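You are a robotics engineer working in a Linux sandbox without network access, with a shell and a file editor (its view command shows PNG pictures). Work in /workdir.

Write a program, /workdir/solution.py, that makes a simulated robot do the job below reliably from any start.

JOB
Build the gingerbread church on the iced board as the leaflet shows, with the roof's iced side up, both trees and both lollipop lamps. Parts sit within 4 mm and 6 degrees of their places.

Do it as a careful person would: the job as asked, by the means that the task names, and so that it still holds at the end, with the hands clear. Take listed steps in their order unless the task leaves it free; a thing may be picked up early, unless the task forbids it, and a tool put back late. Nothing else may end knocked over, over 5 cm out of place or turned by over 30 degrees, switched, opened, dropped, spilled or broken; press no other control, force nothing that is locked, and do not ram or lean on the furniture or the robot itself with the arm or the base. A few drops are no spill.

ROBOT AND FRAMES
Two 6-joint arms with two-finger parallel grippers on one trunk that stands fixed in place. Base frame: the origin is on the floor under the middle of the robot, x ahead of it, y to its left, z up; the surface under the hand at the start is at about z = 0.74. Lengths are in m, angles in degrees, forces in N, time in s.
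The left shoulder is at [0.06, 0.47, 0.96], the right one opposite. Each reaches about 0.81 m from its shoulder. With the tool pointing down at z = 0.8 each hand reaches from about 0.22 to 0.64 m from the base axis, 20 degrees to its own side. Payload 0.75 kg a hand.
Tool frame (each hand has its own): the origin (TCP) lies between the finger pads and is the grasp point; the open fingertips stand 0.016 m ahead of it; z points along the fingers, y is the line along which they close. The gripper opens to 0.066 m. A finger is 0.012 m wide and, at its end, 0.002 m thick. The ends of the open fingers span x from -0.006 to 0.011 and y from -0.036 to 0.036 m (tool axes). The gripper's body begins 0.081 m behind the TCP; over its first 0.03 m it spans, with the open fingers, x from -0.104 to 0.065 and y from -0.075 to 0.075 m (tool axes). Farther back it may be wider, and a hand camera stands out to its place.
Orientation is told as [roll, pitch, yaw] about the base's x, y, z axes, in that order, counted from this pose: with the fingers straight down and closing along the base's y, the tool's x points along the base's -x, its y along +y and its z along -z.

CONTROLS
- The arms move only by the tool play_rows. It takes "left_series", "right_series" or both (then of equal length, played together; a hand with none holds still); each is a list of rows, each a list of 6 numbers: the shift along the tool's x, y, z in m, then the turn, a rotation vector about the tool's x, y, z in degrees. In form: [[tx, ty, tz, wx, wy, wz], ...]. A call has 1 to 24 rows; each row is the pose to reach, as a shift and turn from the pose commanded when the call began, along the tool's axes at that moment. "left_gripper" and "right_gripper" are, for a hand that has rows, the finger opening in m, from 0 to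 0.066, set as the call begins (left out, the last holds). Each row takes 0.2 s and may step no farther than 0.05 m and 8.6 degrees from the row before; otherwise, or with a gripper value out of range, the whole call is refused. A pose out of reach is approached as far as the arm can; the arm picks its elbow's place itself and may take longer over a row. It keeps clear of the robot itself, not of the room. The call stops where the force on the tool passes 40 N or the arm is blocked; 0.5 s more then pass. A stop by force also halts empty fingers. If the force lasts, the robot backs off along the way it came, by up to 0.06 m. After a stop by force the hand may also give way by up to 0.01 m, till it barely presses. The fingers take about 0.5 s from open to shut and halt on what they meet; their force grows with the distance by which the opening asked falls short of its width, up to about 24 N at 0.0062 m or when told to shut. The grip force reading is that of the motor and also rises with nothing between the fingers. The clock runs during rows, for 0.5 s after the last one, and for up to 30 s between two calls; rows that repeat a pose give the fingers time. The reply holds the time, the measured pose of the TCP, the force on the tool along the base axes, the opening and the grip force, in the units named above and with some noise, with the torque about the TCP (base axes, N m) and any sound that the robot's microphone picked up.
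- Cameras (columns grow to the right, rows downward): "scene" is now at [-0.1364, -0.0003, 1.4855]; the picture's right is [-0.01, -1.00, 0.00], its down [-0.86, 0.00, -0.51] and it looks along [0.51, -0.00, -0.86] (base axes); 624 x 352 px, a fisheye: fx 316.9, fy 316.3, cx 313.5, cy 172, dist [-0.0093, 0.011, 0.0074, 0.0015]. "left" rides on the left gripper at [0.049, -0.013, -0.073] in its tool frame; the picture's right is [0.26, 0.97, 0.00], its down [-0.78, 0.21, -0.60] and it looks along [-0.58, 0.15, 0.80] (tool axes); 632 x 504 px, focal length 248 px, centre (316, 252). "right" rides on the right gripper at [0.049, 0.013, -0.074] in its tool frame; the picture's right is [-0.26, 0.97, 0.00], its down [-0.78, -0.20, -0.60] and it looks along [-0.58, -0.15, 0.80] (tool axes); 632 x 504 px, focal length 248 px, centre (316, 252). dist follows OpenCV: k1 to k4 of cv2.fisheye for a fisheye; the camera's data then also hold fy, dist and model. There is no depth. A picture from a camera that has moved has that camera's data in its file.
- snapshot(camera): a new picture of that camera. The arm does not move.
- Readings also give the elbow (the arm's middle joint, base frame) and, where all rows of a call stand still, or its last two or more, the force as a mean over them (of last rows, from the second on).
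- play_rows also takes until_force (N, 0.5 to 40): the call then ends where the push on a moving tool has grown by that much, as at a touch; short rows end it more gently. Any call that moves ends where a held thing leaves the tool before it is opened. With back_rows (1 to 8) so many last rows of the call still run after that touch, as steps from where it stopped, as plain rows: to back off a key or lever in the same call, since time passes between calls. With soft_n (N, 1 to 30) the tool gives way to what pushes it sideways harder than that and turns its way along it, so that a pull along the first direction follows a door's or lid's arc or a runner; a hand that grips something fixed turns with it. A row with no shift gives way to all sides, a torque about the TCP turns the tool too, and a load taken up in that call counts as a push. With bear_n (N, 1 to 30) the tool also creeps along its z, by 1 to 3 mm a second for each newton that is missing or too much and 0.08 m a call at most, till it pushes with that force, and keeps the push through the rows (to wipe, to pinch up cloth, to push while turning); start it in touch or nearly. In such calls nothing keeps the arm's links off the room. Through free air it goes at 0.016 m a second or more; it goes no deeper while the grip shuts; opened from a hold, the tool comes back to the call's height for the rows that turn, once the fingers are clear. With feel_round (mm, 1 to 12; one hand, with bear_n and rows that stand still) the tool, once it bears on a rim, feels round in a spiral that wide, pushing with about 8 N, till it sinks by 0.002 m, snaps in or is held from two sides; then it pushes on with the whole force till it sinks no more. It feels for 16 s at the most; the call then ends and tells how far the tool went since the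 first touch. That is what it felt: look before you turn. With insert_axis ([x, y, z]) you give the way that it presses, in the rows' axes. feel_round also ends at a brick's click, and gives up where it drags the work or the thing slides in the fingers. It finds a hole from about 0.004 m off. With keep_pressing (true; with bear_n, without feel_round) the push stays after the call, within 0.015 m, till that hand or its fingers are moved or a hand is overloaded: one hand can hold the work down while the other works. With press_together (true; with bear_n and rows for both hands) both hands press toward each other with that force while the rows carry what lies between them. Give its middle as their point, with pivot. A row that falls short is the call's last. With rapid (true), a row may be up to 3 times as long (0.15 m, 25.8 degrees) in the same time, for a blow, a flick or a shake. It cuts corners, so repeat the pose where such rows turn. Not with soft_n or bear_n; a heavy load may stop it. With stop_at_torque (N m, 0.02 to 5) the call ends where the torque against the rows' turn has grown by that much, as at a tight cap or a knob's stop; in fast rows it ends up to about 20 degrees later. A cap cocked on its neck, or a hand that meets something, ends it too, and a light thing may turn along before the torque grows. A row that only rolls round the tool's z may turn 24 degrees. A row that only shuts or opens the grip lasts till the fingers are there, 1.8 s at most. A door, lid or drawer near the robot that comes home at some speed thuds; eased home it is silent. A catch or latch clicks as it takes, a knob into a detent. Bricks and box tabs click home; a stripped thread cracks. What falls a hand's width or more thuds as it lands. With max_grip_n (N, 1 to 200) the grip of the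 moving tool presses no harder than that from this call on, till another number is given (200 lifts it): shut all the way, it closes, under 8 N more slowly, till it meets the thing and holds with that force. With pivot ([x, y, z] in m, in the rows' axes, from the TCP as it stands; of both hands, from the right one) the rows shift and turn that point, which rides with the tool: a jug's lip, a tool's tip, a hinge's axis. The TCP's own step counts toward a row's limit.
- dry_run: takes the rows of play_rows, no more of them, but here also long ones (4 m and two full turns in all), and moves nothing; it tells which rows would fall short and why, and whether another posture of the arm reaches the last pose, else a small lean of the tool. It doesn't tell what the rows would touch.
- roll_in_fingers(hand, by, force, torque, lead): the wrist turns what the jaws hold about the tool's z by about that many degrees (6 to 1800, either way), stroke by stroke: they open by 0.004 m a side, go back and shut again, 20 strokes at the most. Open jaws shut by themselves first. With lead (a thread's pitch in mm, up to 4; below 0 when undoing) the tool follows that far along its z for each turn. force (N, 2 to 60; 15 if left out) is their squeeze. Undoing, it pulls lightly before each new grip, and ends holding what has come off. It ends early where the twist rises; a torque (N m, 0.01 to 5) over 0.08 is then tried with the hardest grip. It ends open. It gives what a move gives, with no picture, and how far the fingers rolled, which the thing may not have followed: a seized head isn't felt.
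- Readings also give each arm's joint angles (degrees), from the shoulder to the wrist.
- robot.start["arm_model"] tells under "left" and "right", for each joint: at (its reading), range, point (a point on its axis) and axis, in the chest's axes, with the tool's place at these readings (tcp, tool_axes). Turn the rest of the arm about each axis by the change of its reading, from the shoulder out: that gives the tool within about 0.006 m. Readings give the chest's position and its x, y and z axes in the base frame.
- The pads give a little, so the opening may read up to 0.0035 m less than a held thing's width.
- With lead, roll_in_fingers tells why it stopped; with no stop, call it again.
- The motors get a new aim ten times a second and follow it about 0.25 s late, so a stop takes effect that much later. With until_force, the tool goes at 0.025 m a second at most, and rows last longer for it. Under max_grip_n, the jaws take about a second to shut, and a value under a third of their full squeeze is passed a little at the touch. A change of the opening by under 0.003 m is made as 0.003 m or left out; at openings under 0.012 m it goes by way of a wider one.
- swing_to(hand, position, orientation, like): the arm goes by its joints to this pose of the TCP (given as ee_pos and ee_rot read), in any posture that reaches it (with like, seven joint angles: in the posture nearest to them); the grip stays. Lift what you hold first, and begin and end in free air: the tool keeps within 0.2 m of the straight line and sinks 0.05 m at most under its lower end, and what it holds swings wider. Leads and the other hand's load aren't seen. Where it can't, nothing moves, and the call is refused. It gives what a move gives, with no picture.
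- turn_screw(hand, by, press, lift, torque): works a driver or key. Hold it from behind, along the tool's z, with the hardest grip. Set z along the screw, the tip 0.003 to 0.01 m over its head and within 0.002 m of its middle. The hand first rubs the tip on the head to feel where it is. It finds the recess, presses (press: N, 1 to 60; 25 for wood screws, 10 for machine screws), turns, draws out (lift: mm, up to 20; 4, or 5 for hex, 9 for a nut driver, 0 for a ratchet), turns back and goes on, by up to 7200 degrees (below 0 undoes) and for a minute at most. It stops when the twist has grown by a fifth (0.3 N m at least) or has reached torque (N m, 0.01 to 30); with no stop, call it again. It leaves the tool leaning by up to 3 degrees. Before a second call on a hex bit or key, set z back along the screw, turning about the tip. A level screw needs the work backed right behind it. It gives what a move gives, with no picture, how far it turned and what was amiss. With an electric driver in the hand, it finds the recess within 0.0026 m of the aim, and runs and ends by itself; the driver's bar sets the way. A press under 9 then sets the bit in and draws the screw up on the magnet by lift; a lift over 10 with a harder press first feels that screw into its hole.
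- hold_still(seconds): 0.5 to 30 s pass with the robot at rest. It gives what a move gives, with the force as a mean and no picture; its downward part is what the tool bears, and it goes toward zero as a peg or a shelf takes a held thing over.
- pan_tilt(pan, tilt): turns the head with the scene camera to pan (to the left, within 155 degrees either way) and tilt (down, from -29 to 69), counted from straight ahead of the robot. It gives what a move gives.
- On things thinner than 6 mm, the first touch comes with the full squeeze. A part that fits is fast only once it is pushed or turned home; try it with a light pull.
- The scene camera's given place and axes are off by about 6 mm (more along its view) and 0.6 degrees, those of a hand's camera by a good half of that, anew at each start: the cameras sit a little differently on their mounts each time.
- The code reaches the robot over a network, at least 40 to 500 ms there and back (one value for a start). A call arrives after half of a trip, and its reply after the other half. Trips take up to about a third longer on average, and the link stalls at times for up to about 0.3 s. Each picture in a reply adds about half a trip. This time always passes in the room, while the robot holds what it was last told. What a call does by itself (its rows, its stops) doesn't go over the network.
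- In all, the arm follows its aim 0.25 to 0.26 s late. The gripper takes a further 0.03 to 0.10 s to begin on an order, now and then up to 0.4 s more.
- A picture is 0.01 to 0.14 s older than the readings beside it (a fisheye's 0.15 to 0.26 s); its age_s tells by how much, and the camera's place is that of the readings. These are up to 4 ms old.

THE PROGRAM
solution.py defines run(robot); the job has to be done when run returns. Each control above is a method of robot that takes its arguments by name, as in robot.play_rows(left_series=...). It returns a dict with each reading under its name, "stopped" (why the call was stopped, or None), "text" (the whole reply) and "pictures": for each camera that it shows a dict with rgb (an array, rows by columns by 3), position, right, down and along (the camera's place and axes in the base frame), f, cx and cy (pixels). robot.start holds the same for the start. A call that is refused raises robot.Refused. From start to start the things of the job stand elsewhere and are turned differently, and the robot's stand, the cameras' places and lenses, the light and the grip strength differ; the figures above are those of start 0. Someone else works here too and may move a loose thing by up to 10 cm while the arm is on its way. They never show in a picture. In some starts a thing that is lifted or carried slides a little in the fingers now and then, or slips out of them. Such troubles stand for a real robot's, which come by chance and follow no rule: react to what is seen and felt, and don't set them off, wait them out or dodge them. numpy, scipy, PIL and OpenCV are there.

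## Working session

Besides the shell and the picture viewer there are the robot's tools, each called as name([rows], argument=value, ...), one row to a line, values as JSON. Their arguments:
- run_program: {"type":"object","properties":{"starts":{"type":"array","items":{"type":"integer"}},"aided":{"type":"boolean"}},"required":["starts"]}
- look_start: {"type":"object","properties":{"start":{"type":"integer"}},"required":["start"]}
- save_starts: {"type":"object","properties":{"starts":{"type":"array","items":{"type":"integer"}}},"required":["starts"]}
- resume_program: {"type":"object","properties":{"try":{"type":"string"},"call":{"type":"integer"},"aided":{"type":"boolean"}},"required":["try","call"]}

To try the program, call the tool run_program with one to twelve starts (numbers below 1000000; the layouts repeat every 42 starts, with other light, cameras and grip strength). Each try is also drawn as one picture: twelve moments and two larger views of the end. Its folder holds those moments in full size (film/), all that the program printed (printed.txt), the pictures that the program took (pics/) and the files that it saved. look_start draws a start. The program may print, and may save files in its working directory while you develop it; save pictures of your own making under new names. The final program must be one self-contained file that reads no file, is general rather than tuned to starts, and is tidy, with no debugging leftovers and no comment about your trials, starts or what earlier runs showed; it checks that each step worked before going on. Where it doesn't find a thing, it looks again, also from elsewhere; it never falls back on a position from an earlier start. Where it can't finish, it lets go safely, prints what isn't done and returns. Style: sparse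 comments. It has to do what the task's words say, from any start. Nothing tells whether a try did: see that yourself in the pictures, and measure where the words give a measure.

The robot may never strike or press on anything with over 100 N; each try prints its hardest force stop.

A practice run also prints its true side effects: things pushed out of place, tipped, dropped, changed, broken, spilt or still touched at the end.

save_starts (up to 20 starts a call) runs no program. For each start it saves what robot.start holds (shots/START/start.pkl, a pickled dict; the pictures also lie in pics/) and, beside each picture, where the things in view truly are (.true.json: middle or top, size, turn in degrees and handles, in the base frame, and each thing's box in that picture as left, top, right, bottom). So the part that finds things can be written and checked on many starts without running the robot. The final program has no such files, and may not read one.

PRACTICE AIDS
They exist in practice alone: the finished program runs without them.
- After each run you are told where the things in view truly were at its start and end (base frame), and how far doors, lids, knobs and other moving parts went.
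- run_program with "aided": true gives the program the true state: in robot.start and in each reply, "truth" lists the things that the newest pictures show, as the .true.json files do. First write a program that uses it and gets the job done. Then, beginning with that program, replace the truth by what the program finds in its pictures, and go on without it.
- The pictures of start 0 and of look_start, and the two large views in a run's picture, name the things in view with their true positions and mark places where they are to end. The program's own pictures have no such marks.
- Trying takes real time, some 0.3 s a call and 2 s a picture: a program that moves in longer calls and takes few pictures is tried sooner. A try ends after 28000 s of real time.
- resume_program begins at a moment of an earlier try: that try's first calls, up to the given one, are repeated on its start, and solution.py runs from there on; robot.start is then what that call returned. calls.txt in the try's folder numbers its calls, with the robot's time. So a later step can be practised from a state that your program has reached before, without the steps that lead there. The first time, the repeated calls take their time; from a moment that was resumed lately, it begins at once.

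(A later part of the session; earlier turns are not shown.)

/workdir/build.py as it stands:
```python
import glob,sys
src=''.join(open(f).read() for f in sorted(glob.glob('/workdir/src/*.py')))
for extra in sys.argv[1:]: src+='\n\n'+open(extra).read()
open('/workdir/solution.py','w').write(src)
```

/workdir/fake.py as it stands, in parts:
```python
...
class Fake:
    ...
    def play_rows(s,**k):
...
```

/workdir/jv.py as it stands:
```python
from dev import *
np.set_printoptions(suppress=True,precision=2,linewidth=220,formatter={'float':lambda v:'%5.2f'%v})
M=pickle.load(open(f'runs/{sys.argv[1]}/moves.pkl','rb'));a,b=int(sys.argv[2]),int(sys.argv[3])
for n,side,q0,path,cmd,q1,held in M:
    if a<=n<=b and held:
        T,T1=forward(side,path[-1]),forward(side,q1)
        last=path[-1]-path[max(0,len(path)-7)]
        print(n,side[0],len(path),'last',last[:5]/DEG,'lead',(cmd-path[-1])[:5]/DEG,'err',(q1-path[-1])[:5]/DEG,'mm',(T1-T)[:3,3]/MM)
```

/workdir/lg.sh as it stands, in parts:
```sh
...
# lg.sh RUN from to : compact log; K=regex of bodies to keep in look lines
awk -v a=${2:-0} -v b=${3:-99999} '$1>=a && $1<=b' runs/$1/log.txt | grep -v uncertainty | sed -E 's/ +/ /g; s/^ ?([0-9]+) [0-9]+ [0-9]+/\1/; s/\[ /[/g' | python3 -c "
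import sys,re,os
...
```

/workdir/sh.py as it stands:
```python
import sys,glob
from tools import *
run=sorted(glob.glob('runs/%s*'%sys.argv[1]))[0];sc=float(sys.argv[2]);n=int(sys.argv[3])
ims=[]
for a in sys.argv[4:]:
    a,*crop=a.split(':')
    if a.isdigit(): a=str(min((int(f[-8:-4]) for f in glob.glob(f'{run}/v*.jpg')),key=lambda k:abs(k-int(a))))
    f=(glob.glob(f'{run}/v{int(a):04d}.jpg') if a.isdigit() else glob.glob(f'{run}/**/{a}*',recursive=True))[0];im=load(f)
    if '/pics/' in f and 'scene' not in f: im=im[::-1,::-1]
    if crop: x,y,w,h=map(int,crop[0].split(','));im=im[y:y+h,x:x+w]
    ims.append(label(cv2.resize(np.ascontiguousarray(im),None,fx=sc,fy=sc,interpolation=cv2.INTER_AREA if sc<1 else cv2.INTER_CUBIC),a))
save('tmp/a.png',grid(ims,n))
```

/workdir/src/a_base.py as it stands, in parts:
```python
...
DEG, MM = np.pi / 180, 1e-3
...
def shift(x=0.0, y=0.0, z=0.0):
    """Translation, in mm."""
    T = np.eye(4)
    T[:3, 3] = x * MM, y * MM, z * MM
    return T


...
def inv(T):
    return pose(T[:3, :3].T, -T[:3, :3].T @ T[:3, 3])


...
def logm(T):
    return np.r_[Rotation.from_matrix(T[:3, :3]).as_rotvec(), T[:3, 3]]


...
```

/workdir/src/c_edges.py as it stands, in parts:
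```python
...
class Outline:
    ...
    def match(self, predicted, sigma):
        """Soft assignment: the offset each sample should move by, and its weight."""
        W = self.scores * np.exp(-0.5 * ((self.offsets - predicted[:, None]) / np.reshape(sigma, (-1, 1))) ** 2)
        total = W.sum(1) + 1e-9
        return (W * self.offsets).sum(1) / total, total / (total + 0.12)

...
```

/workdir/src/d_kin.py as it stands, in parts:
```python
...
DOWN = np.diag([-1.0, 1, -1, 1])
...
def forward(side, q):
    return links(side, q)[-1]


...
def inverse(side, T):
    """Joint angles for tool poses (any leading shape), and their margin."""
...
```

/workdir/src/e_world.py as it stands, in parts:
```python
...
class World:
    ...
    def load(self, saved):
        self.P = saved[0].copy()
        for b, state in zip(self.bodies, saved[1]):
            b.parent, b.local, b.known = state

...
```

```bash
cd /workdir && awk '$1>=1193 && $1<=1214 || $1>=1262 && $1<=1297' runs/062_start90/log.txt | grep -vE "uncert" | sed -E 's/ +/ /g; s/^ ?([0-9]+) [0-9]+ [0-9]+/\1/; s/ f \[[^]]*\]//' | python3 -c "
import sys,re
for l in sys.stdin:
    if ' look ' in l: l=' '.join(w for w in l.split() if ':' not in w or re.match('ropa|ga',w))
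    print(l.rstrip()[:140])"; awk '$1>=1340 && $1<=1420' runs/062_start90/log.txt | grep -E "ropa8|confirm" | python3 -c "
import sys,re
for l in sys.stdin:
    w=l.split()
    print(w[0],w[4],*[x for x in w if re.match('ropa8|True|False',x)],end=' | ')
"; python3 jv.py 062_start90 1196 1212;python3 jv.py 062_start90 1268 1296; python3 sh.py 062_start90 0.5 4 1212 1213 1295 1296 1354 1400 1412 1417
```

```text
1194 look l ga5:67/45 ga6:70/70 ropa7:84/121
1196 look r ga5:82/34 ga6:64/100 ropa7:69/271
1196 measure_held roof panel in hand [ -5.6 -0.3 62.1 mm -179.8 -0.1 0.0 deg] true-est [ 7.7 -0.8 0.3] tilt 44 yaw 89.0 (9.9s)
1197 line l off [ 0.1 -3.9 2.4 mm 0.2 0.3 -1.3 deg] part [ 4.8 -0.5 12.5 mm -0.3 0.2 -1.3 deg]
1198 look r ga5:80/38 ga6:65/97 ropa7:73/319
1199 line l off [ 0.0 -2.9 2.0 mm 0.3 0.2 -1.2 deg] part [ 3.6 -0.5 12.2 mm -0.2 0.3 -1.2 deg]
1200 line l off [ -0.5 -2.6 0.7 mm 0.4 0.3 -1.3 deg] part [ 3.3 -1.0 10.8 mm -0.3 0.4 -1.3 deg]
1201 line l off [ -0.4 -2.1 0.2 mm 0.3 0.4 -0.9 deg] part [ 2.6 -1.1 10.3 mm -0.4 0.3 -0.9 deg]
1202 line l off [ -0.7 -3.3 1.0 mm 0.2 0.4 -1.4 deg] part [ 4.2 -1.3 11.0 mm -0.4 0.2 -1.4 deg]
1203 sink part [ 4.1 -1.1 4.0 mm -0.4 0.2 -1.4 deg] step 7.0
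1204 sink part [ 3.9 -0.9 3.7 mm -0.3 0.2 -1.3 deg] step 1.5
1205 sink part [ 3.5 -0.7 1.5 mm -0.3 0.3 -1.3 deg] step 1.5
1206 sink part [ 3.5 -0.2 0.9 mm -0.2 0.3 -1.3 deg] step 1.5
1206 peck roof panel 7 CAUGHT (21.5s)
1207 look r ga5:81/33 ga6:65/116 ropa7:72/338
1209 grip l 9.2 -> 9.2 0.0 N
1210 grip l 15 -> 15.2 0.1 N
1211 line l off [ 1.0 -2.9 2.1 mm 0.1 0.2 -1.1 deg]
1212 look r ga5:81/74 ga6:70/100 ropa7:70/384
1213 look l ga5:48/29 ga6:54/46 ropa7:83/109
1213 placed 8 roof panel [ -3.9 -0.1 0.6 mm 0.1 0.1 -0.3 deg] true-est [ 7.9 -1.2 0.1] tilt 45 yaw 90.0
1264 look l ga5:64/138 ropa7:63/228 ropa8:64/142
1266 look r ga5:77/68 ga6:65/59 ropa8:77/356
1266 measure_held roof panel in hand [-42.7 0.2 71.6 mm 0.2 165.3 -0.3 deg] true-est [ 6.8 -0.7 0.5] tilt 27 yaw -90.0 (9.5s)
1267 line l off [ 2.4 -1.0 -1.2 mm 0.4 0.2 0.5 deg] part [ 1.1 2.7 8.8 mm -0.2 0.3 0.5 deg]
1268 look r ga5:79/62 ga6:68/50 ropa7:88/23 ropa8:76/366
1269 line l off [ 1.5 -3.1 -0.2 mm 0.3 0.1 0.3 deg] part [ 3.2 1.6 9.9 mm -0.1 0.2 0.3 deg]
1270 line l off [ 1.8 -1.8 -2.2 mm 0.4 0.4 0.4 deg] part [ 1.7 1.6 7.9 mm -0.4 0.4 0.4 deg]
1271 line l off [ 1.4 -1.7 -5.2 mm 0.4 0.4 0.6 deg] part [ 1.7 1.4 4.9 mm -0.4 0.4 0.6 deg]
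1272 line l off [ 1.7 -1.8 -2.0 mm 0.3 0.3 0.6 deg] part [ 1.9 1.9 8.1 mm -0.3 0.3 0.6 deg]
1273 sink part [ 2.5 2.3 5.1 mm -0.1 0.1 0.6 deg] step 5.5
1274 sink part [ 2.8 2.8 4.2 mm -0.0 0.0 0.6 deg] step 1.5
1274 peck roof panel 7 CAUGHT (19.1s)
1275 line l off [ 3.4 -2.7 8.4 mm -0.3 -0.6 0.4 deg] part [ 6.0 7.1 25.3 mm 0.6 -0.3 1.0 deg]
1276 look l ga5:67/132 ropa7:63/246 ropa8:62/140
1278 look r ga5:68/136 ga6:63/129 ropa8:77/350
1278 measure_held roof panel in hand [-43.0 0.3 71.8 mm 0.1 165.2 -0.0 deg] true-est [ 7.1 -1.2 0.5] tilt 26 yaw -89.0 (8.5s)
1279 line l off [ 2.6 -3.4 0.7 mm -0.0 0.0 0.3 deg] part [ 3.6 2.7 11.1 mm -0.0 -0.1 0.3 deg]
1280 look r ga5:72/107 ga6:65/102 ropa8:80/335
1281 line l off [ 3.4 -1.7 -0.2 mm 0.1 0.0 0.6 deg] part [ 2.0 3.8 9.9 mm -0.0 0.1 0.6 deg]
1282 line l off [ 1.8 -2.6 -0.8 mm 0.1 0.1 0.4 deg] part [ 2.8 1.9 9.4 mm -0.1 0.1 0.4 deg]
1283 line l off [ 3.5 -2.2 -0.2 mm 0.1 0.1 0.6 deg] part [ 2.5 3.8 10.0 mm -0.1 0.1 0.6 deg]
1284 line l off [ 0.3 -2.9 -3.5 mm 0.4 0.3 0.4 deg] part [ 2.8 0.2 6.6 mm -0.3 0.4 0.4 deg]
1285 sink part [ 3.5 0.8 5.2 mm -0.1 0.1 0.3 deg] step 4.8
1286 sink part [ 3.2 0.5 2.7 mm -0.1 0.1 0.3 deg] step 1.5
1287 sink part [ 4.0 0.9 0.6 mm -0.1 -0.1 0.4 deg] step 1.5
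1288 sink part [ 3.8 0.8 0.1 mm -0.1 -0.1 0.4 deg] step 1.5
1289 sink part [ 4.2 0.7 -0.2 mm -0.1 -0.2 0.4 deg] step 1.5
1289 peck roof panel 7 CAUGHT (25.3s)
1290 look r ga5:69/89 ga6:63/83 ropa8:78/334
1292 grip l 9.2 -> 9.2 0.3 N
1293 grip l 15 -> 15.2 0.1 N
1294 line l off [ 2.4 -3.2 1.4 mm -0.3 0.1 0.6 deg]
1295 look r ga5:72/92 ga6:65/84 ropa8:75/396
1296 look l ga5:69/54 ropa7:63/278 ropa8:62/249
1296 placed 9 roof panel [ 6.1 0.9 0.9 mm 0.5 0.1 0.1 deg] true-est [ 6.6 -0.3 -0. ] tilt 45 yaw -90.0
1341 l ropa8:72/446 | 1348 l ropa8:70/452 | 1353 l ropa8:55/468 | 1354 r ropa8:63/110 | 1358 r ropa8:27/49 | 1358 cap True | 1361 r ropa8:27/121 | 1370 l ropa8:32/204 | 1373 l ropa8:35/282 | 1386 l ropa8:25/20 | 1389 r ropa8:12/62 | 1391 r ropa8:8/60 | 1400 r ropa8:9/56 | 1405 r ropa8:7/56 | 1406 l ropa8:46/39 | 1413 l ropa8:35/381 | 1415 l ropa8:38/416 | 1417 l ropa8:29/396 | 1417 roof False | 1197 l 10 last [ 0.00  0.63  0.33  0.47 -0.57] lead [-0.16 -1.07  1.30  0.73 -1.37] err [-0.00  0.06 -0.82 -0.81 -0.20] mm [-0.10 -4.01  2.81]
1199 l 10 last [ 0.00  0.55  0.33  0.47 -0.55] lead [-0.16 -1.07  1.30  0.73 -1.36] err [ 0.00 -0.04 -0.52 -0.60 -0.24] mm [-0.18 -3.01  2.41]
1200 l 10 last [ 0.00  0.56  0.30  0.45 -0.53] lead [-0.16 -1.07  1.33  0.73 -1.35] err [-0.01 -0.03 -0.32 -0.62 -0.36] mm [-0.68 -2.72  1.12]
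1201 l 10 last [ 0.00  0.56  0.28  0.45 -0.53] lead [-0.16 -1.07  1.33  0.73 -1.33] err [ 0.01  0.06 -0.45 -0.74 -0.14] mm [-0.58 -2.22  0.62]
1202 l 10 last [ 0.00  0.56  0.29  0.46 -0.54] lead [-0.16 -1.07  1.33  0.73 -1.32] err [-0.00 -0.08 -0.35 -0.80 -0.52] mm [-0.88 -3.42  1.43]
1208 l 1 last [ 0.00  0.00  0.00  0.00  0.00] lead [-0.16 -1.90  1.00  0.63 -1.19] err [-0.03 -0.03 -0.11 -0.22 -0.08] mm [-0.50 -1.00  0.50]
1269 l 11 last [-0.00  0.22  0.84  0.03 -0.94] lead [-0.41 -1.05  1.50 -0.28 -1.28] err [-0.14  1.24 -2.38 -0.01  1.01] mm [ 1.55 -3.15 -0.03]
1270 l 10 last [ 0.01  0.18  0.90  0.03 -0.95] lead [ 0.21 -1.07  1.50 -0.18 -1.28] err [ 0.02  1.37 -2.18 -0.10  1.03] mm [ 1.85 -1.75 -2.12]
1271 l 11 last [ 0.00  0.21  0.85  0.03 -0.95] lead [-0.10 -1.10  1.50 -0.08 -1.28] err [ 0.02  1.27 -1.41 -0.12  0.35] mm [ 1.56 -1.65 -5.12]
1272 l 12 last [ 0.00  0.23  0.81  0.03 -0.92] lead [-0.10 -1.12  1.53 -0.08 -1.30] err [ 0.03  1.07 -1.66 -0.12  0.61] mm [ 1.86 -1.75 -1.91]
1275 l 7 last [ 0.00 -0.49 -1.35 -0.05  1.60] lead [-0.10 -2.83  0.89 -0.28 -1.11] err [-0.01  0.40 -2.50  0.03  1.09] mm [ 3.28 -2.77  8.50]
1279 l 12 last [ 0.00  0.26  0.92  0.03 -1.00] lead [-0.10 -1.14  1.56 -0.08 -1.34] err [-0.05  1.20 -2.49 -0.15  0.95] mm [ 2.53 -3.39  1.00]
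1281 l 10 last [ 0.01  0.20  0.88  0.03 -0.94] lead [ 0.21 -1.16  1.59 -0.08 -1.37] err [ 0.10  0.97 -1.89 -0.03  0.62] mm [ 3.35 -1.74  0.04]
1282 l 10 last [-0.01  0.21  0.84  0.03 -0.91] lead [-0.41 -1.18  1.62 -0.18 -1.39] err [-0.06  0.99 -1.78 -0.10  0.60] mm [ 1.75 -2.64 -0.56]
1283 l 11 last [ 0.00  0.24  0.81  0.03 -0.92] lead [ 0.21 -1.20  1.62 -0.08 -1.41] err [ 0.10  1.20 -2.31 -0.11  0.85] mm [ 3.45 -2.24  0.04]
1284 l 10 last [-0.01  0.20  0.87  0.03 -0.92] lead [-0.41 -1.23  1.62 -0.08 -1.41] err [-0.19  1.13 -1.51 -0.08  0.45] mm [ 0.25 -2.94 -3.35]
1291 l 1 last [ 0.00  0.00  0.00  0.00  0.00] lead [-0.10 -2.09  1.32 -0.18 -1.32] err [ 0.02  0.07 -1.47  0.07  0.53] mm [ 2.90 -2.10  6.50]
```

View /workdir/tmp/a.png

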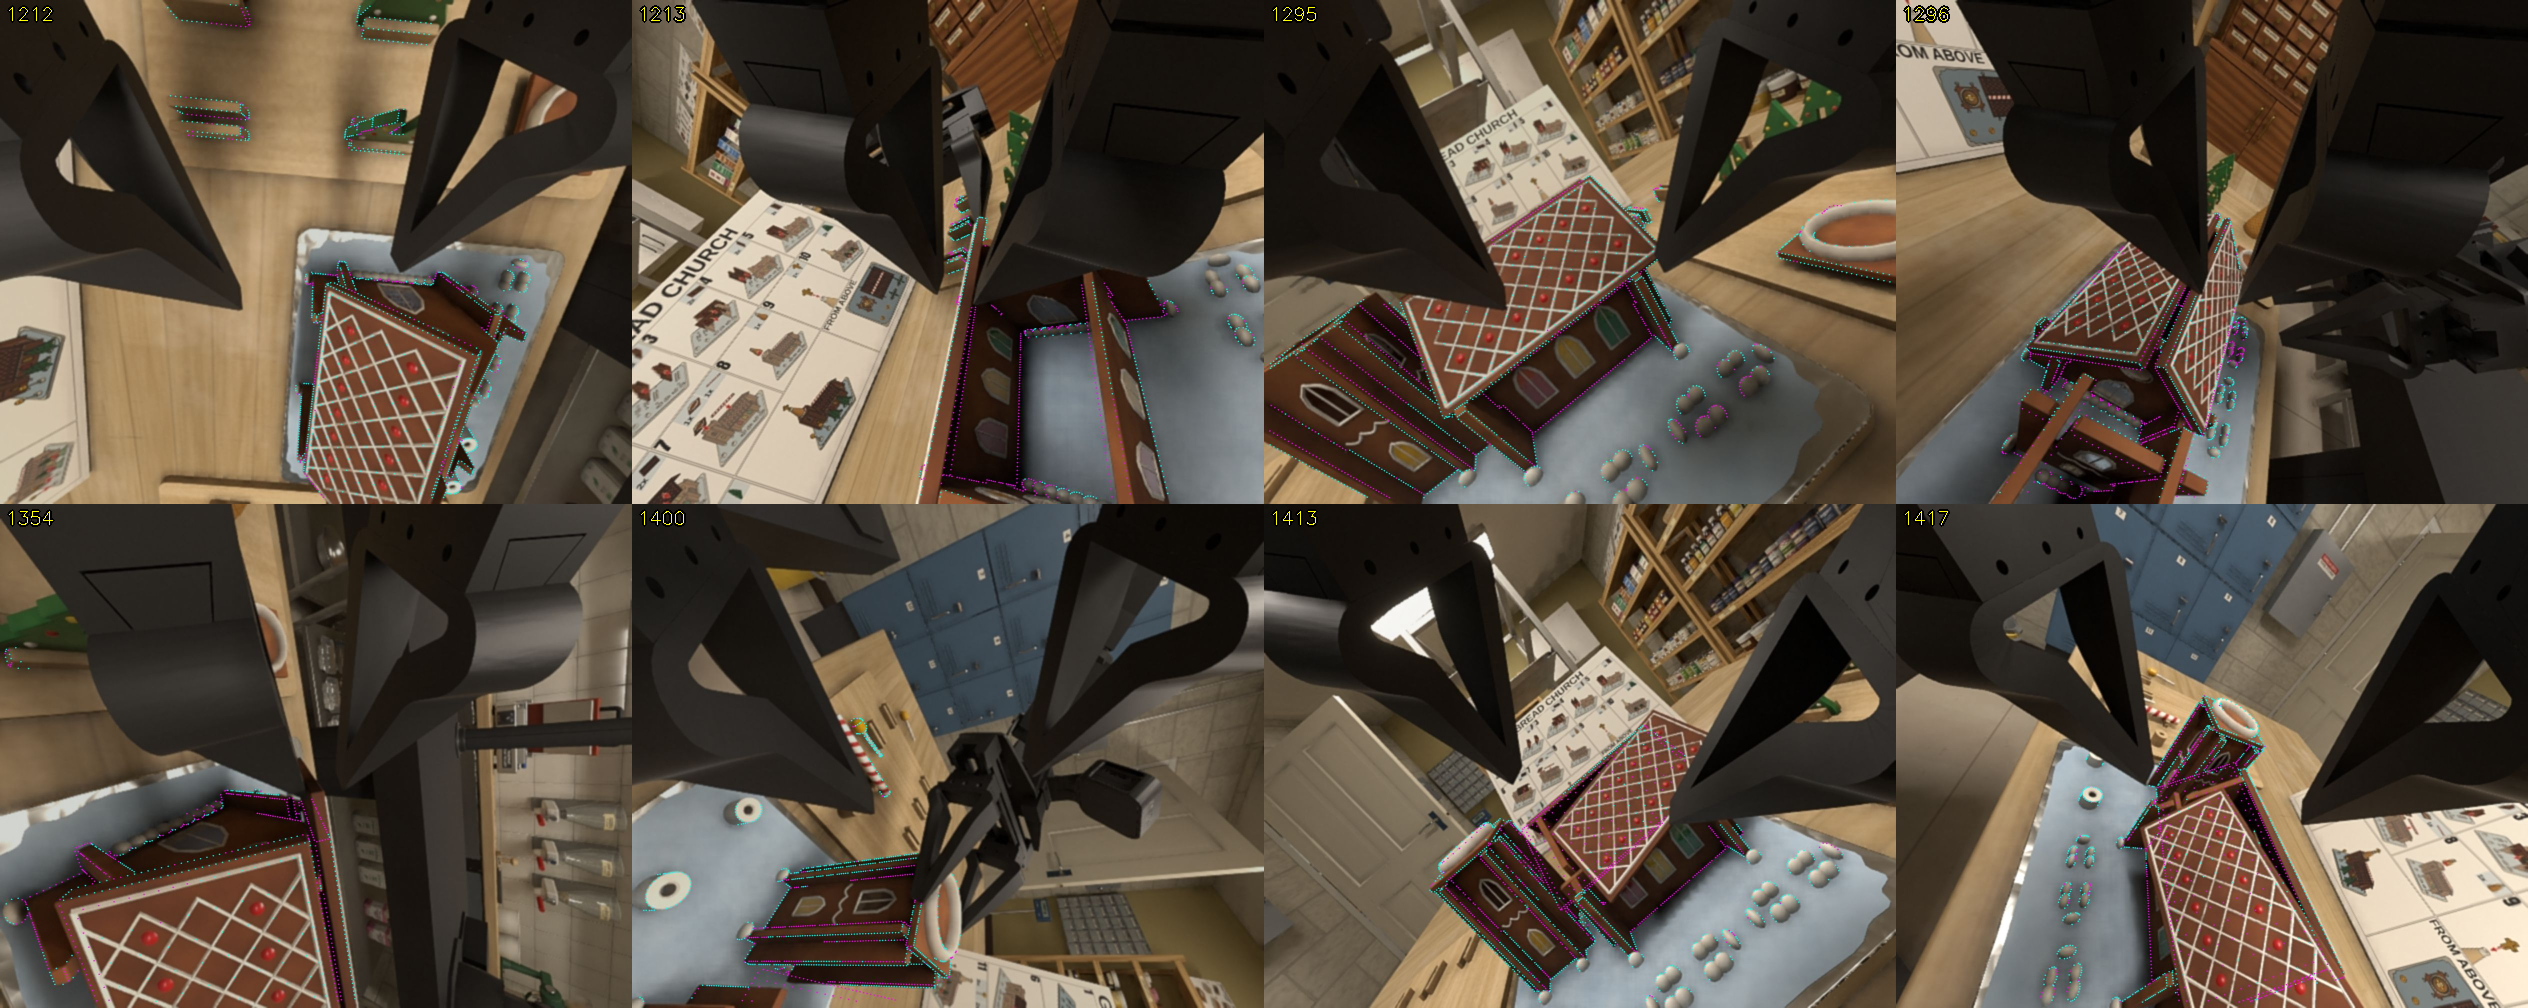

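```bash
cd /workdir && cat > hv.py <<'EOF'
from dev import *
np.set_printoptions(suppress=True,precision=2,linewidth=220,formatter={'float':lambda v:'%5.2f'%v})
M=pickle.load(open(f'runs/{sys.argv[1]}/moves.pkl','rb'));S=sys.argv[2]
home=inverse(S, shift(370, 450 if S == 'left' else -450, 1070) @ DOWN)[0]
for n,side,q0,path,cmd,q1,held in M:
    if side==S and np.abs(path[-1]-home).max()<12*DEG:
        print(n,'dir',np.sign(path[-1]-path[-3]).astype(int),'cmd-actual',(cmd-q1)/DEG,'err',(q1-path[-1])/DEG)
EOF
python3 hv.py 062_start90 left | head -40; grep anchor runs/062_start90/log.txt | cut -c1-120 | head -20
```

```text
21 dir [ 1 -1  1 -1  1 -1] cmd-actual [ 0.38 -1.02 -0.36  0.03  0.06 -0.27] err [-0.09 -0.01  0.11 -0.14 -0.02  0.12]
73 dir [ 1 -1  1 -1  1  1] cmd-actual [ 0.43 -0.97 -0.36 -0.13  0.00  0.47] err [-0.15 -0.13  0.25  0.05  0.00 -0.23]
104 dir [ 1 -1  1 -1  1 -1] cmd-actual [ 0.19 -1.19 -0.05  0.04 -0.15 -0.24] err [ 0.11  0.07 -0.05 -0.05  0.12  0.14]
140 dir [ 1 -1  1 -1  1  1] cmd-actual [ 0.31 -1.04 -0.20 -0.12  0.27  0.23] err [-0.05 -0.13  0.04  0.07 -0.26 -0.03]
240 dir [ 1 -1  1  1  1  1] cmd-actual [ 0.58 -1.06 -0.18 -0.07 -0.01  0.74] err [-0.32 -0.16  0.24  0.09 -0.22 -0.56]
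397 dir [ 1 -1  1  1  1 -1] cmd-actual [ 0.36 -1.71  0.74  0.12 -0.40 -0.15] err [-0.08  0.48 -0.48 -0.03 -0.03  0.01]
549 dir [ 1 -1  1  1  1 -1] cmd-actual [ 0.43 -1.70  1.05  0.15 -0.74  0.11] err [-0.18  0.28 -0.40 -0.01 -0.01 -0.22]
693 dir [ 1 -1  1  1  1 -1] cmd-actual [ 0.76 -1.89  1.22  0.01 -0.57  0.14] err [-0.52  0.26  0.07  0.10 -0.54 -0.18]
813 dir [ 1 -1  1  1  1 -1] cmd-actual [ 0.78 -1.63  1.13  0.08 -0.71  0.10] err [-0.51 -0.19  0.56 -0.00 -0.58 -0.07]
898 dir [ 1 -1  1  1  1  1] cmd-actual [ 0.89 -1.69  1.37  0.06 -1.03  0.83] err [-0.40  0.20  0.13  0.08 -0.23 -0.50]
986 dir [ 1 -1 -1 -1  1 -1] cmd-actual [ 0.68 -1.90  0.56 -0.05 -1.07 -0.10] err [-0.38  0.62  0.14  0.50  0.15  0.09]
1044 dir [ 1 -1 -1 -1  1  1] cmd-actual [ 0.69 -1.92  0.49 -0.00 -0.93  0.87] err [-0.59  0.75  0.08  0.51  0.10 -0.77]
1113 dir [ 1 -1  1  1  1  1] cmd-actual [ 0.68 -1.83  1.34  0.13 -1.05  0.79] err [-0.56  0.44 -0.01  0.24  0.07 -0.51]
1176 dir [ 1 -1  1  1  1  1] cmd-actual [ 0.62 -1.88  1.54  0.22 -1.01  0.78] err [-0.53  0.40 -0.13  0.05 -0.07 -0.47]
1215 dir [ 1 -1  1 -1  1 -1] cmd-actual [ 0.67 -1.52  0.98  0.15 -0.75  0.24] err [-0.53  0.15  0.37  0.15 -0.31 -0.27]
1249 dir [ 1 -1  1 -1  1 -1] cmd-actual [ 0.72 -2.33  2.05 -0.17 -1.27  0.28] err [-0.59  0.92 -0.58  0.62  0.30 -0.43]
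1297 dir [ 1 -1  1  1 -1 -1] cmd-actual [ 0.75 -1.88  1.50  0.21 -1.10  0.58] err [-0.54  0.41  0.17  0.16 -0.47 -0.38]
1355 dir [ 1 -1  1  1  1  1] cmd-actual [ 0.76 -1.70  1.39  0.03 -1.36  0.87] err [-0.54  0.20  0.28  0.33  0.04 -0.38]
1408 dir [ 1 -1 -1  1  1 -1] cmd-actual [ 0.88 -1.78  0.51  0.17 -1.02  0.35] err [-0.63  0.37  0.34  0.12 -0.20 -0.14]
1424 dir [ 1 -1  1 -1 -1  1] cmd-actual [ 0.84 -1.85  1.45 -0.02 -1.17  0.80] err [-0.63  0.44  0.08  0.24 -0.21 -0.34]
1445 dir [ 1 -1 -1 -1  1 -1] cmd-actual [ 0.95 -1.72  0.42 -0.10 -0.84  0.54] err [-0.70  0.28  0.49  0.33 -0.35 -0.42]
1457 dir [ 1 -1  1 -1  1 -1] cmd-actual [ 0.68 -1.89  1.46  0.09 -1.09  0.15] err [-0.42  0.41  0.09  0.12 -0.10 -0.02]
1466 dir [ 1  1 -1 -1  1 -1] cmd-actual [ 0.80 -0.91  0.47  0.13 -1.03  0.14] err [-0.51  0.44  0.41  0.10 -0.16 -0.02]
1474 dir [ 1 -1 -1 -1  1 -1] cmd-actual [ 0.82 -1.83  0.57 -0.07 -1.17  0.31] err [-0.50  0.34  0.27  0.31  0.00 -0.21]
1484 dir [-1 -1 -1  1  1 -1] cmd-actual [ 0.17 -1.62  0.23  0.08 -0.86  0.58] err [-0.45  0.15  0.57  0.23 -0.31 -0.46]
1492 dir [ 1 -1 -1 -1  1 -1] cmd-actual [ 0.63 -1.60  0.66 -0.03 -0.93  0.47] err [-0.21  0.13  0.09  0.25 -0.22 -0.32]
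1507 dir [-1 -1 -1  1  1  1] cmd-actual [ 0.30 -1.92  0.77  0.01 -1.06  1.14] err [-0.48  0.51 -0.07  0.23 -0.02 -0.59]
1533 dir [ 1 -1 -1 -1  1 -1] cmd-actual [ 0.88 -1.63  0.54  0.03 -0.93  0.52] err [-0.39  0.20  0.16  0.14 -0.15 -0.31]
1543 dir [ 1 -1  1 -1  1 -1] cmd-actual [ 0.89 -1.75  1.34  0.03 -1.00  0.20] err [-0.38  0.29  0.00  0.13 -0.10  0.00]
1553 dir [ 1 -1  1  1  1  1] cmd-actual [ 0.95 -1.80  1.21  0.01 -1.04  1.17] err [-0.44  0.33  0.15  0.23 -0.07 -0.65]
1564 dir [ 1 -1  1  1 -1  1] cmd-actual [ 0.98 -1.96  1.62  0.23 -1.40  0.91] err [-0.43  0.52 -0.30  0.03  0.07 -0.35]
1589 dir [-1 -1 -1 -1  1  1] cmd-actual [ 0.09 -1.85  0.50 -0.02 -1.09  0.89] err [-0.13  0.48  0.10  0.20  0.02 -0.35]
1611 dir [ 1 -1  1  1  1  1] cmd-actual [ 0.97 -1.95  1.76  0.21 -1.21  1.23] err [-0.35  0.56 -0.52  0.04  0.14 -0.66]
1631 dir [ 1 -1  1 -1  1 -1] cmd-actual [ 0.77 -1.96  1.70 -0.05 -1.37  0.38] err [-0.14  0.54 -0.42  0.21  0.28 -0.16]
1641 dir [ 1 -1 -1 -1  1 -1] cmd-actual [ 0.92 -1.88  0.61  0.04 -1.21  0.39] err [-0.28  0.43  0.10  0.10  0.07 -0.20]
1651 dir [ 1  1 -1  1  1  1] cmd-actual [ 0.86 -1.00  0.79  0.02 -1.34  0.99] err [-0.21  0.60 -0.09  0.20  0.19 -0.42]
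1671 dir [-1 -1 -1 -1  1 -1] cmd-actual [ 0.03 -1.99  1.01  0.14 -1.42  0.36] err [-0.05  0.61 -0.38  0.00  0.26 -0.16]
   1     2    1 anchor left adrift False off [-0.2   0.8  -0.74  0.07  0.34 -0.29] 
   2     3    2 anchor right adrift False off [ 0.19  0.67 -0.54 -0.09  0.08  0.38] 
```

```bash
cd /workdir && python3 - <<'EOF'
from dev import *
np.set_printoptions(suppress=True,precision=2,linewidth=220,formatter={'float':lambda v:'%5.2f'%v})
M=pickle.load(open(f'runs/062_start90/moves.pkl','rb'))
acc=[]
for n,side,q0,path,cmd,q1,held in M:
    if side=='left' and 250<n<900 and 9<len(path)<16 and held and path[-1][2]>path[-4][2] and abs(path[-1][0]+53*DEG)<2*DEG:
        C,A=forward(side,cmd),forward(side,q1)
        acc.append(np.r_[n,(cmd-q1)/DEG,(C-A)[:3,3]/MM,logm(C@inv(A))[:3]/DEG])
acc=np.array(acc)
for k in range(0,len(acc),8): print(acc[k:k+8].mean(0))
EOF
sed -n 256,264p runs/062_start90/calls.txt; ls runs/062_start90/ | grep -vE "^v|^state"; for s in 84 85 91 96 103 104 111 116 121; do for h in left right; do echo $s $h $(python3 hv.py 062_start$s $h | awk 'NR==1{a=$0} {b=$0} END{print a; print b}' | grep -oE "actual \[[^]]*\]"); done; done
```

```text
[266.00 -0.02 -0.85  0.40 -0.17 -0.61  0.15  0.38 -1.46  6.96 -0.93 -0.57 -0.02]
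[294.12  0.05 -0.78  0.38 -0.25 -0.63  0.28  1.06 -1.41  6.42 -0.94 -0.53 -0.03]
[319.62  0.01 -0.80  0.51 -0.22 -0.75  0.36  0.69 -1.42  5.99 -0.92 -0.59 -0.14]
[353.50  0.01 -0.82  0.53 -0.19 -0.77  0.31  0.80 -1.35  6.09 -0.92 -0.61 -0.09]
[387.00 -0.16 -0.78  0.45 -0.04 -0.67  0.10 -0.44 -1.96  5.90 -0.79 -0.62 -0.13]
[422.88 -0.01 -0.82  0.60 -0.08 -0.78  0.29  0.46 -0.88  5.52 -0.82 -0.64 -0.14]
[452.62 -0.19 -0.81  0.47 -0.01 -0.60  0.11 -1.01 -1.76  5.97 -0.73 -0.60 -0.19]
[488.12 -0.18 -0.99  1.05 -0.10 -1.05  0.26 -1.48 -1.15  4.80 -0.81 -0.61 -0.23]
[519.38 -0.16 -1.05  1.04 -0.02 -1.01  0.22 -1.19 -0.86  5.39 -0.78 -0.68 -0.19]
[546.38 -0.28 -1.01  1.20 -0.02 -1.15  0.22 -2.30 -1.30  4.16 -0.74 -0.65 -0.29]
[572.00 -0.10 -1.11  1.31 -0.06 -1.28  0.25 -0.82 -0.43  4.66 -0.85 -0.70 -0.11]
[593.12 -0.23 -1.16  1.47 -0.02 -1.44  0.23 -1.84 -0.92  4.32 -0.86 -0.75 -0.20]
[622.38 -0.06 -1.09  1.30 -0.06 -1.32  0.39 -0.40 -0.27  4.49 -0.86 -0.76 -0.21]
[649.00 -0.11 -1.18  1.56 -0.02 -1.41  0.29 -1.10  0.14  3.92 -0.78 -0.71 -0.14]
[679.12 -0.16 -1.30  1.94 -0.04 -1.75  0.34 -1.68  0.17  3.29 -0.84 -0.78 -0.18]
[724.25 -0.19 -1.33  1.83 -0.10 -1.47  0.31 -2.45  0.19  4.02 -0.79 -0.63 -0.23]
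[752.62 -0.21 -1.35  1.84 -0.11 -1.61  0.35 -2.37 -0.31  4.19 -0.90 -0.72 -0.26]
[786.75 -0.26 -1.32  1.90  0.02 -1.55  0.25 -2.76  0.05  3.41 -0.70 -0.70 -0.24]
[829.50 -0.26 -1.43  2.10 -0.08 -1.74  0.34 -3.07  0.12  3.50 -0.82 -0.72 -0.28]
[864.12 -0.18 -1.09  1.66 -0.08 -1.52  0.46 -1.95 -0.02  2.75 -0.72 -0.69 -0.34]
[880.67 -0.00 -0.99  1.59 -0.14 -1.41  0.44 -0.67  1.04  2.15 -0.65 -0.56 -0.13]
256 570.0 s play_rows
257 570.1 s snapshot
258 573.3 s play_rows
259 576.1 s play_rows
260 579.0 s play_rows
261 580.8 s play_rows
262 582.8 s play_rows
263 582.9 s snapshot
264 588.4 s play_rows
calls.txt
film
film.png
log.txt
moves.pkl
pics
printed.txt
solution.py
84 left actual [ 0.34 -0.87 -0.35 0.03 0.16 0.40] actual [-0.02 -1.02 -0.01 -0.01 -0.25 -0.05]
84 right actual [-0.31 -0.92 -0.30 -0.13 0.22 -0.39] actual [-0.09 -1.34 0.07 0.03 -0.00 0.61]
85 left actual [ 0.39 -1.08 -0.68 -0.01 0.28 0.43] actual [ 0.25 -1.09 -1.13 -0.48 -0.00 0.27]
85 right actual [-0.21 -0.96 -0.43 0.18 0.23 0.28] actual [ 0.32 -1.42 0.32 0.00 -0.50 -0.24]
91 left actual [ 0.08 -0.91 -0.44 0.10 0.29 0.03] actual [ 0.63 -0.87 -0.27 -0.18 -0.16 0.67]
91 right actual [-0.44 -1.16 -0.21 0.16 -0.04 0.17] actual [-0.48 -0.98 -0.21 -0.01 -0.07 0.29]
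96 left actual [ 0.36 -1.14 -0.12 -0.16 -0.03 -0.31] actual [ 0.55 -1.15 -0.96 -0.09 0.45 0.32]
96 right actual [-0.35 -1.03 -0.29 -0.08 0.11 0.28] actual [-0.29 -1.09 -0.21 -0.19 0.06 -0.30]
103 left actual [ 0.48 -0.93 -0.19 -0.26 -0.03 -0.27] actual [ 0.10 -0.72 -0.44 0.08 -0.11 0.06]
103 right actual [-0.17 -1.39 -0.13 -0.18 0.29 0.40] actual [-0.24 -1.20 0.01 0.16 0.03 0.42]
104 left actual [-0.13 -1.19 -0.93 0.44 0.05 -0.61] actual [ 0.32 -1.04 -0.23 -0.14 0.23 -0.20]
104 right actual [-0.18 -0.94 -0.22 -0.31 0.38 -0.09] actual [-0.02 -0.69 -0.22 -0.19 0.06 0.55]
111 left actual [ 0.26 -1.03 -0.21 -0.15 0.27 -0.36] actual [ 0.14 -1.11 -0.46 -0.18 0.25 -0.43]
111 right actual [-0.27 -0.89 -0.29 0.13 0.21 0.44] actual [-0.04 -1.08 0.15 -0.10 0.26 0.18]
116 left actual [ 0.27 -1.19 -0.08 0.02 0.11 0.13] actual [ 0.22 -0.62 -1.45 0.01 0.18 -0.28]
116 right actual [-0.29 -0.97 -0.32 -0.03 0.33 0.27] actual [ 0.00 -0.85 -0.29 0.13 0.10 0.43]
121 left actual [ 0.28 -1.02 -0.39 0.06 0.55 0.17] actual [ 0.09 -1.23 -1.05 -0.02 0.23 0.13]
121 right actual [-0.15 -1.05 -0.19 -0.28 0.10 -0.14] actual [-0.09 -0.97 -0.57 0.05 0.26 0.59]
```

```bash
cd /workdir && cat > solution.py <<'EOF'
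import numpy as np
def run(robot):
    def show(tag, r):
        print(tag, [r[k] for k in ('left_ee_pos','left_ee_rot','right_ee_pos','right_ee_rot')])
    r = robot.play_rows(left_series=[[0.01,0,0,0,0,2]], right_series=[[0.01,0,0,0,0,2]])
    show('start', r)
    for k in range(200):
        r = robot.play_rows(left_series=[[0.00004,0,0,0,0,0.04]], right_series=[[0.00006,0,0,0,0,0.06]])
    show('tiny', r)
    for k in range(100):
        r = robot.play_rows(left_series=[[0.000004,0,0,0,0,0.004]], right_series=[[0.00014,0,0,0,0,0.014]])
    show('tinier', r)
    print(r['text'])
EOF
```

```text
(no output)
```

run_program(starts=[0], aided=true)

```text
start 0: the program ran to its end; ended at 243 s after 301 calls; force stops 0; side effects: none; picture: runs/063_start0/film.png
truly, at the start (base frame, m): iced cake board middle [0.511, 0.036, 0.751], turned -91.0 degrees; gingerbread gable middle [0.56, 0.43, 0.804], turned 0.0 degrees; nave wall middle [0.56, 0.296, 0.781], turned 0.0 degrees; roof panel middle [0.39, 0.43, 0.785], turned 0.0 degrees; tower wall middle [0.594, -0.174, 0.81], turned 2.0 degrees; tower wall middle [0.598, -0.308, 0.81], turned 2.0 degrees; cookie tree half middle [0.479, -0.178, 0.779], turned 2.0 degrees; cookie tree half middle [0.483, -0.312, 0.785], turned 2.0 degrees; lollipop middle [0.306, 0.5, 0.746], turned 135.0 degrees; gingerbread gable middle [0.56, 0.364, 0.804], turned 0.0 degrees; nave wall middle [0.56, 0.23, 0.781], turned 0.0 degrees; roof panel middle [0.39, 0.364, 0.785], turned 0.0 degrees; tower wall middle [0.596, -0.24, 0.81], turned 2.0 degrees; tower wall middle [0.6, -0.374, 0.81], turned 2.0 degrees; cookie tree half middle [0.481, -0.244, 0.779], turned 2.0 degrees; cookie tree half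 middle [0.486, -0.378, 0.785], turned 2.0 degrees
truly, at the end (base frame, m): iced cake board middle [0.511, 0.036, 0.751], turned -91.0 degrees; gingerbread gable middle [0.56, 0.43, 0.804], turned 0.0 degrees; nave wall middle [0.56, 0.296, 0.781], turned 0.0 degrees; roof panel middle [0.39, 0.43, 0.785], turned 0.0 degrees; tower wall middle [0.594, -0.174, 0.81], turned 2.0 degrees; tower wall middle [0.598, -0.308, 0.81], turned 2.0 degrees; cookie tree half middle [0.479, -0.178, 0.779], turned 2.0 degrees; cookie tree half middle [0.483, -0.312, 0.785], turned 2.0 degrees; lollipop middle [0.306, 0.5, 0.746], turned 135.0 degrees; gingerbread gable middle [0.56, 0.364, 0.804], turned 0.0 degrees; nave wall middle [0.56, 0.23, 0.781], turned 0.0 degrees; roof panel middle [0.39, 0.364, 0.785], turned 0.0 degrees; tower wall middle [0.596, -0.24, 0.81], turned 2.0 degrees; tower wall middle [0.6, -0.374, 0.81], turned 2.0 degrees; cookie tree half middle [0.481, -0.244, 0.779], turned 2.0 degrees; cookie tree half middle [0.486, -0.378, 0.785], turned 2.0 degrees
start [[0.3637, 0.1926, 1.0047], [0.9, 1.0, -1.6], [0.3361, -0.0814, 1.0317], [-1.8, 1.1, -1.9]]
tiny [[0.3619, 0.1919, 1.0077], [0.8, 0.8, -9.6], [0.3148, -0.0797, 1.0348], [-1.6, 0.7, -13.8]]
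tinier [[0.3617, 0.1912, 1.0084], [0.7, 0.7, -9.9], [0.3061, -0.0777, 1.0363], [-1.4, 0.6, -14.7]]
clock: 243.3
left_ee_pos: [0.3617, 0.1912, 1.0084]
left_ee_rot: [0.7, 0.7, -9.9]
left_ft_force: [-0.8, 0.0, 0.1]
left_torque: [-0.02, 0.01, 0.0]
left_opening: 0.0661
left_gripper_force: 0.1
left_joint angles: [42.8, 11.1, 0.0, 85.5, -0.1, 84.4, 32.9]
left_elbow: [0.145, 0.391, 1.243]
right_ee_pos: [0.3061, -0.0777, 1.0363]
right_ee_rot: [-1.4, 0.6, -14.7]
right_ft_force: [3.5, 4.5, 2.1]
right_torque: [-0.05, 0.0, 0.05]
right_opening: 0.0661
right_gripper_force: 0.0
right_joint angles: [57.8, 22.3, 0.0, 63.7, 0.2, 95.5, 72.5]
right_elbow: [0.1499, -0.3271, 1.215]
left joints allow a turn about the tool's z of: [200.0, -140.0]
right joints allow a turn about the tool's z of: [100.0, -240.0]
chest position: [-0.0, 0.0001, 0.96]
chest axes: [[1.0, 0.0, 0.0], [0.0, 1.0, 0.0], [0.0, 0.0, 1.0]]
head pan, tilt: [-0.3, 59.2]
```

```bash
cd /workdir && python3 build.py >/dev/null; awk '$1>=1300 && $1<=1358' runs/062_start90/log.txt | grep -vE "uncert" | sed -E 's/ +/ /g; s/^ ?([0-9]+) [0-9]+ [0-9]+/\1/; s/ f \[[^]]*\]//' | python3 -c "
import sys,re
for l in sys.stdin:
    if ' look ' in l: l=' '.join(w for w in l.split() if ':' not in w or re.match('ropa',w))
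    print(l.rstrip()[:140])" | tail -22; python3 sh.py 062_start90 0.7 3 1348 1353 1354
```

```text
1339 measure_held roof panel in hand [ 72.5 -0.5 34.2 mm 0.4 -134.5 -0.0 deg] true-est [ 6.2 -1.1 -0.5] tilt 44 yaw -89.0 (13.1s)
1340 line r off [ 0.3 0.4 0.1 mm -0.1 0.0 -0.2 deg] part [ 0.2 0.6 10.3 mm -0.0 -0.0 -0.2 deg]
1341 look l ropa7:55/247 ropa8:72/446
1342 line r off [ 0.8 0.6 1.2 mm 0.1 -0.4 -0.0 deg] part [ 0.0 1.0 11.4 mm 0.4 0.1 -0.0 deg]
1343 line r off [ -0.7 -0.2 -0.1 mm 0.0 0.2 -0.1 deg] part [ 0.8 -0.7 10.3 mm -0.2 0.1 -0.0 deg]
1344 sink part [ 0.6 -1.0 3.5 mm -0.3 0.0 -0.1 deg] step 6.6
1345 sink part [ 0.5 -0.9 3.1 mm -0.3 0.0 -0.1 deg] step 1.5
1346 sink part [ 0.6 -0.7 1.5 mm -0.5 0.2 -0.3 deg] step 1.5
1347 sink part [ 0.4 -0.4 1.1 mm -0.4 0.1 -0.3 deg] step 1.5
1347 peck roof panel 7 CAUGHT (15.8s)
1348 look l ropa7:54/328 ropa8:70/452
1350 grip r 9.2 -> 9.9 0.0 N
1351 grip r 15 -> 14.3 0.0 N
1352 line r off [ -0.1 -0.4 0.5 mm 0.1 -0.2 -0.1 deg]
1353 look l ropa7:59/312 ropa8:55/468
1354 look r ropa7:60/203 ropa8:63/110
1354 straighten roof panel [ -1.7 0.3 1.2 mm 0.0 -0.5 -0.3 deg] (130.6s)
1356 checkpoint 1356
1356 ===== 10 cap
1358 look r ropa7:45/68 ropa8:27/49
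1358 confirm cap True true-est - (4.3s)
1358 plan r [ -0. -26. 13.] dir [ 0. 0.26 -0.97] > l [ 0. 9. 11.] dir [-0. -0.87 -0.5 ] release [ 0.0 0.0 0.0 mm -0.0 -0.0 90.0 deg] cost 15
```

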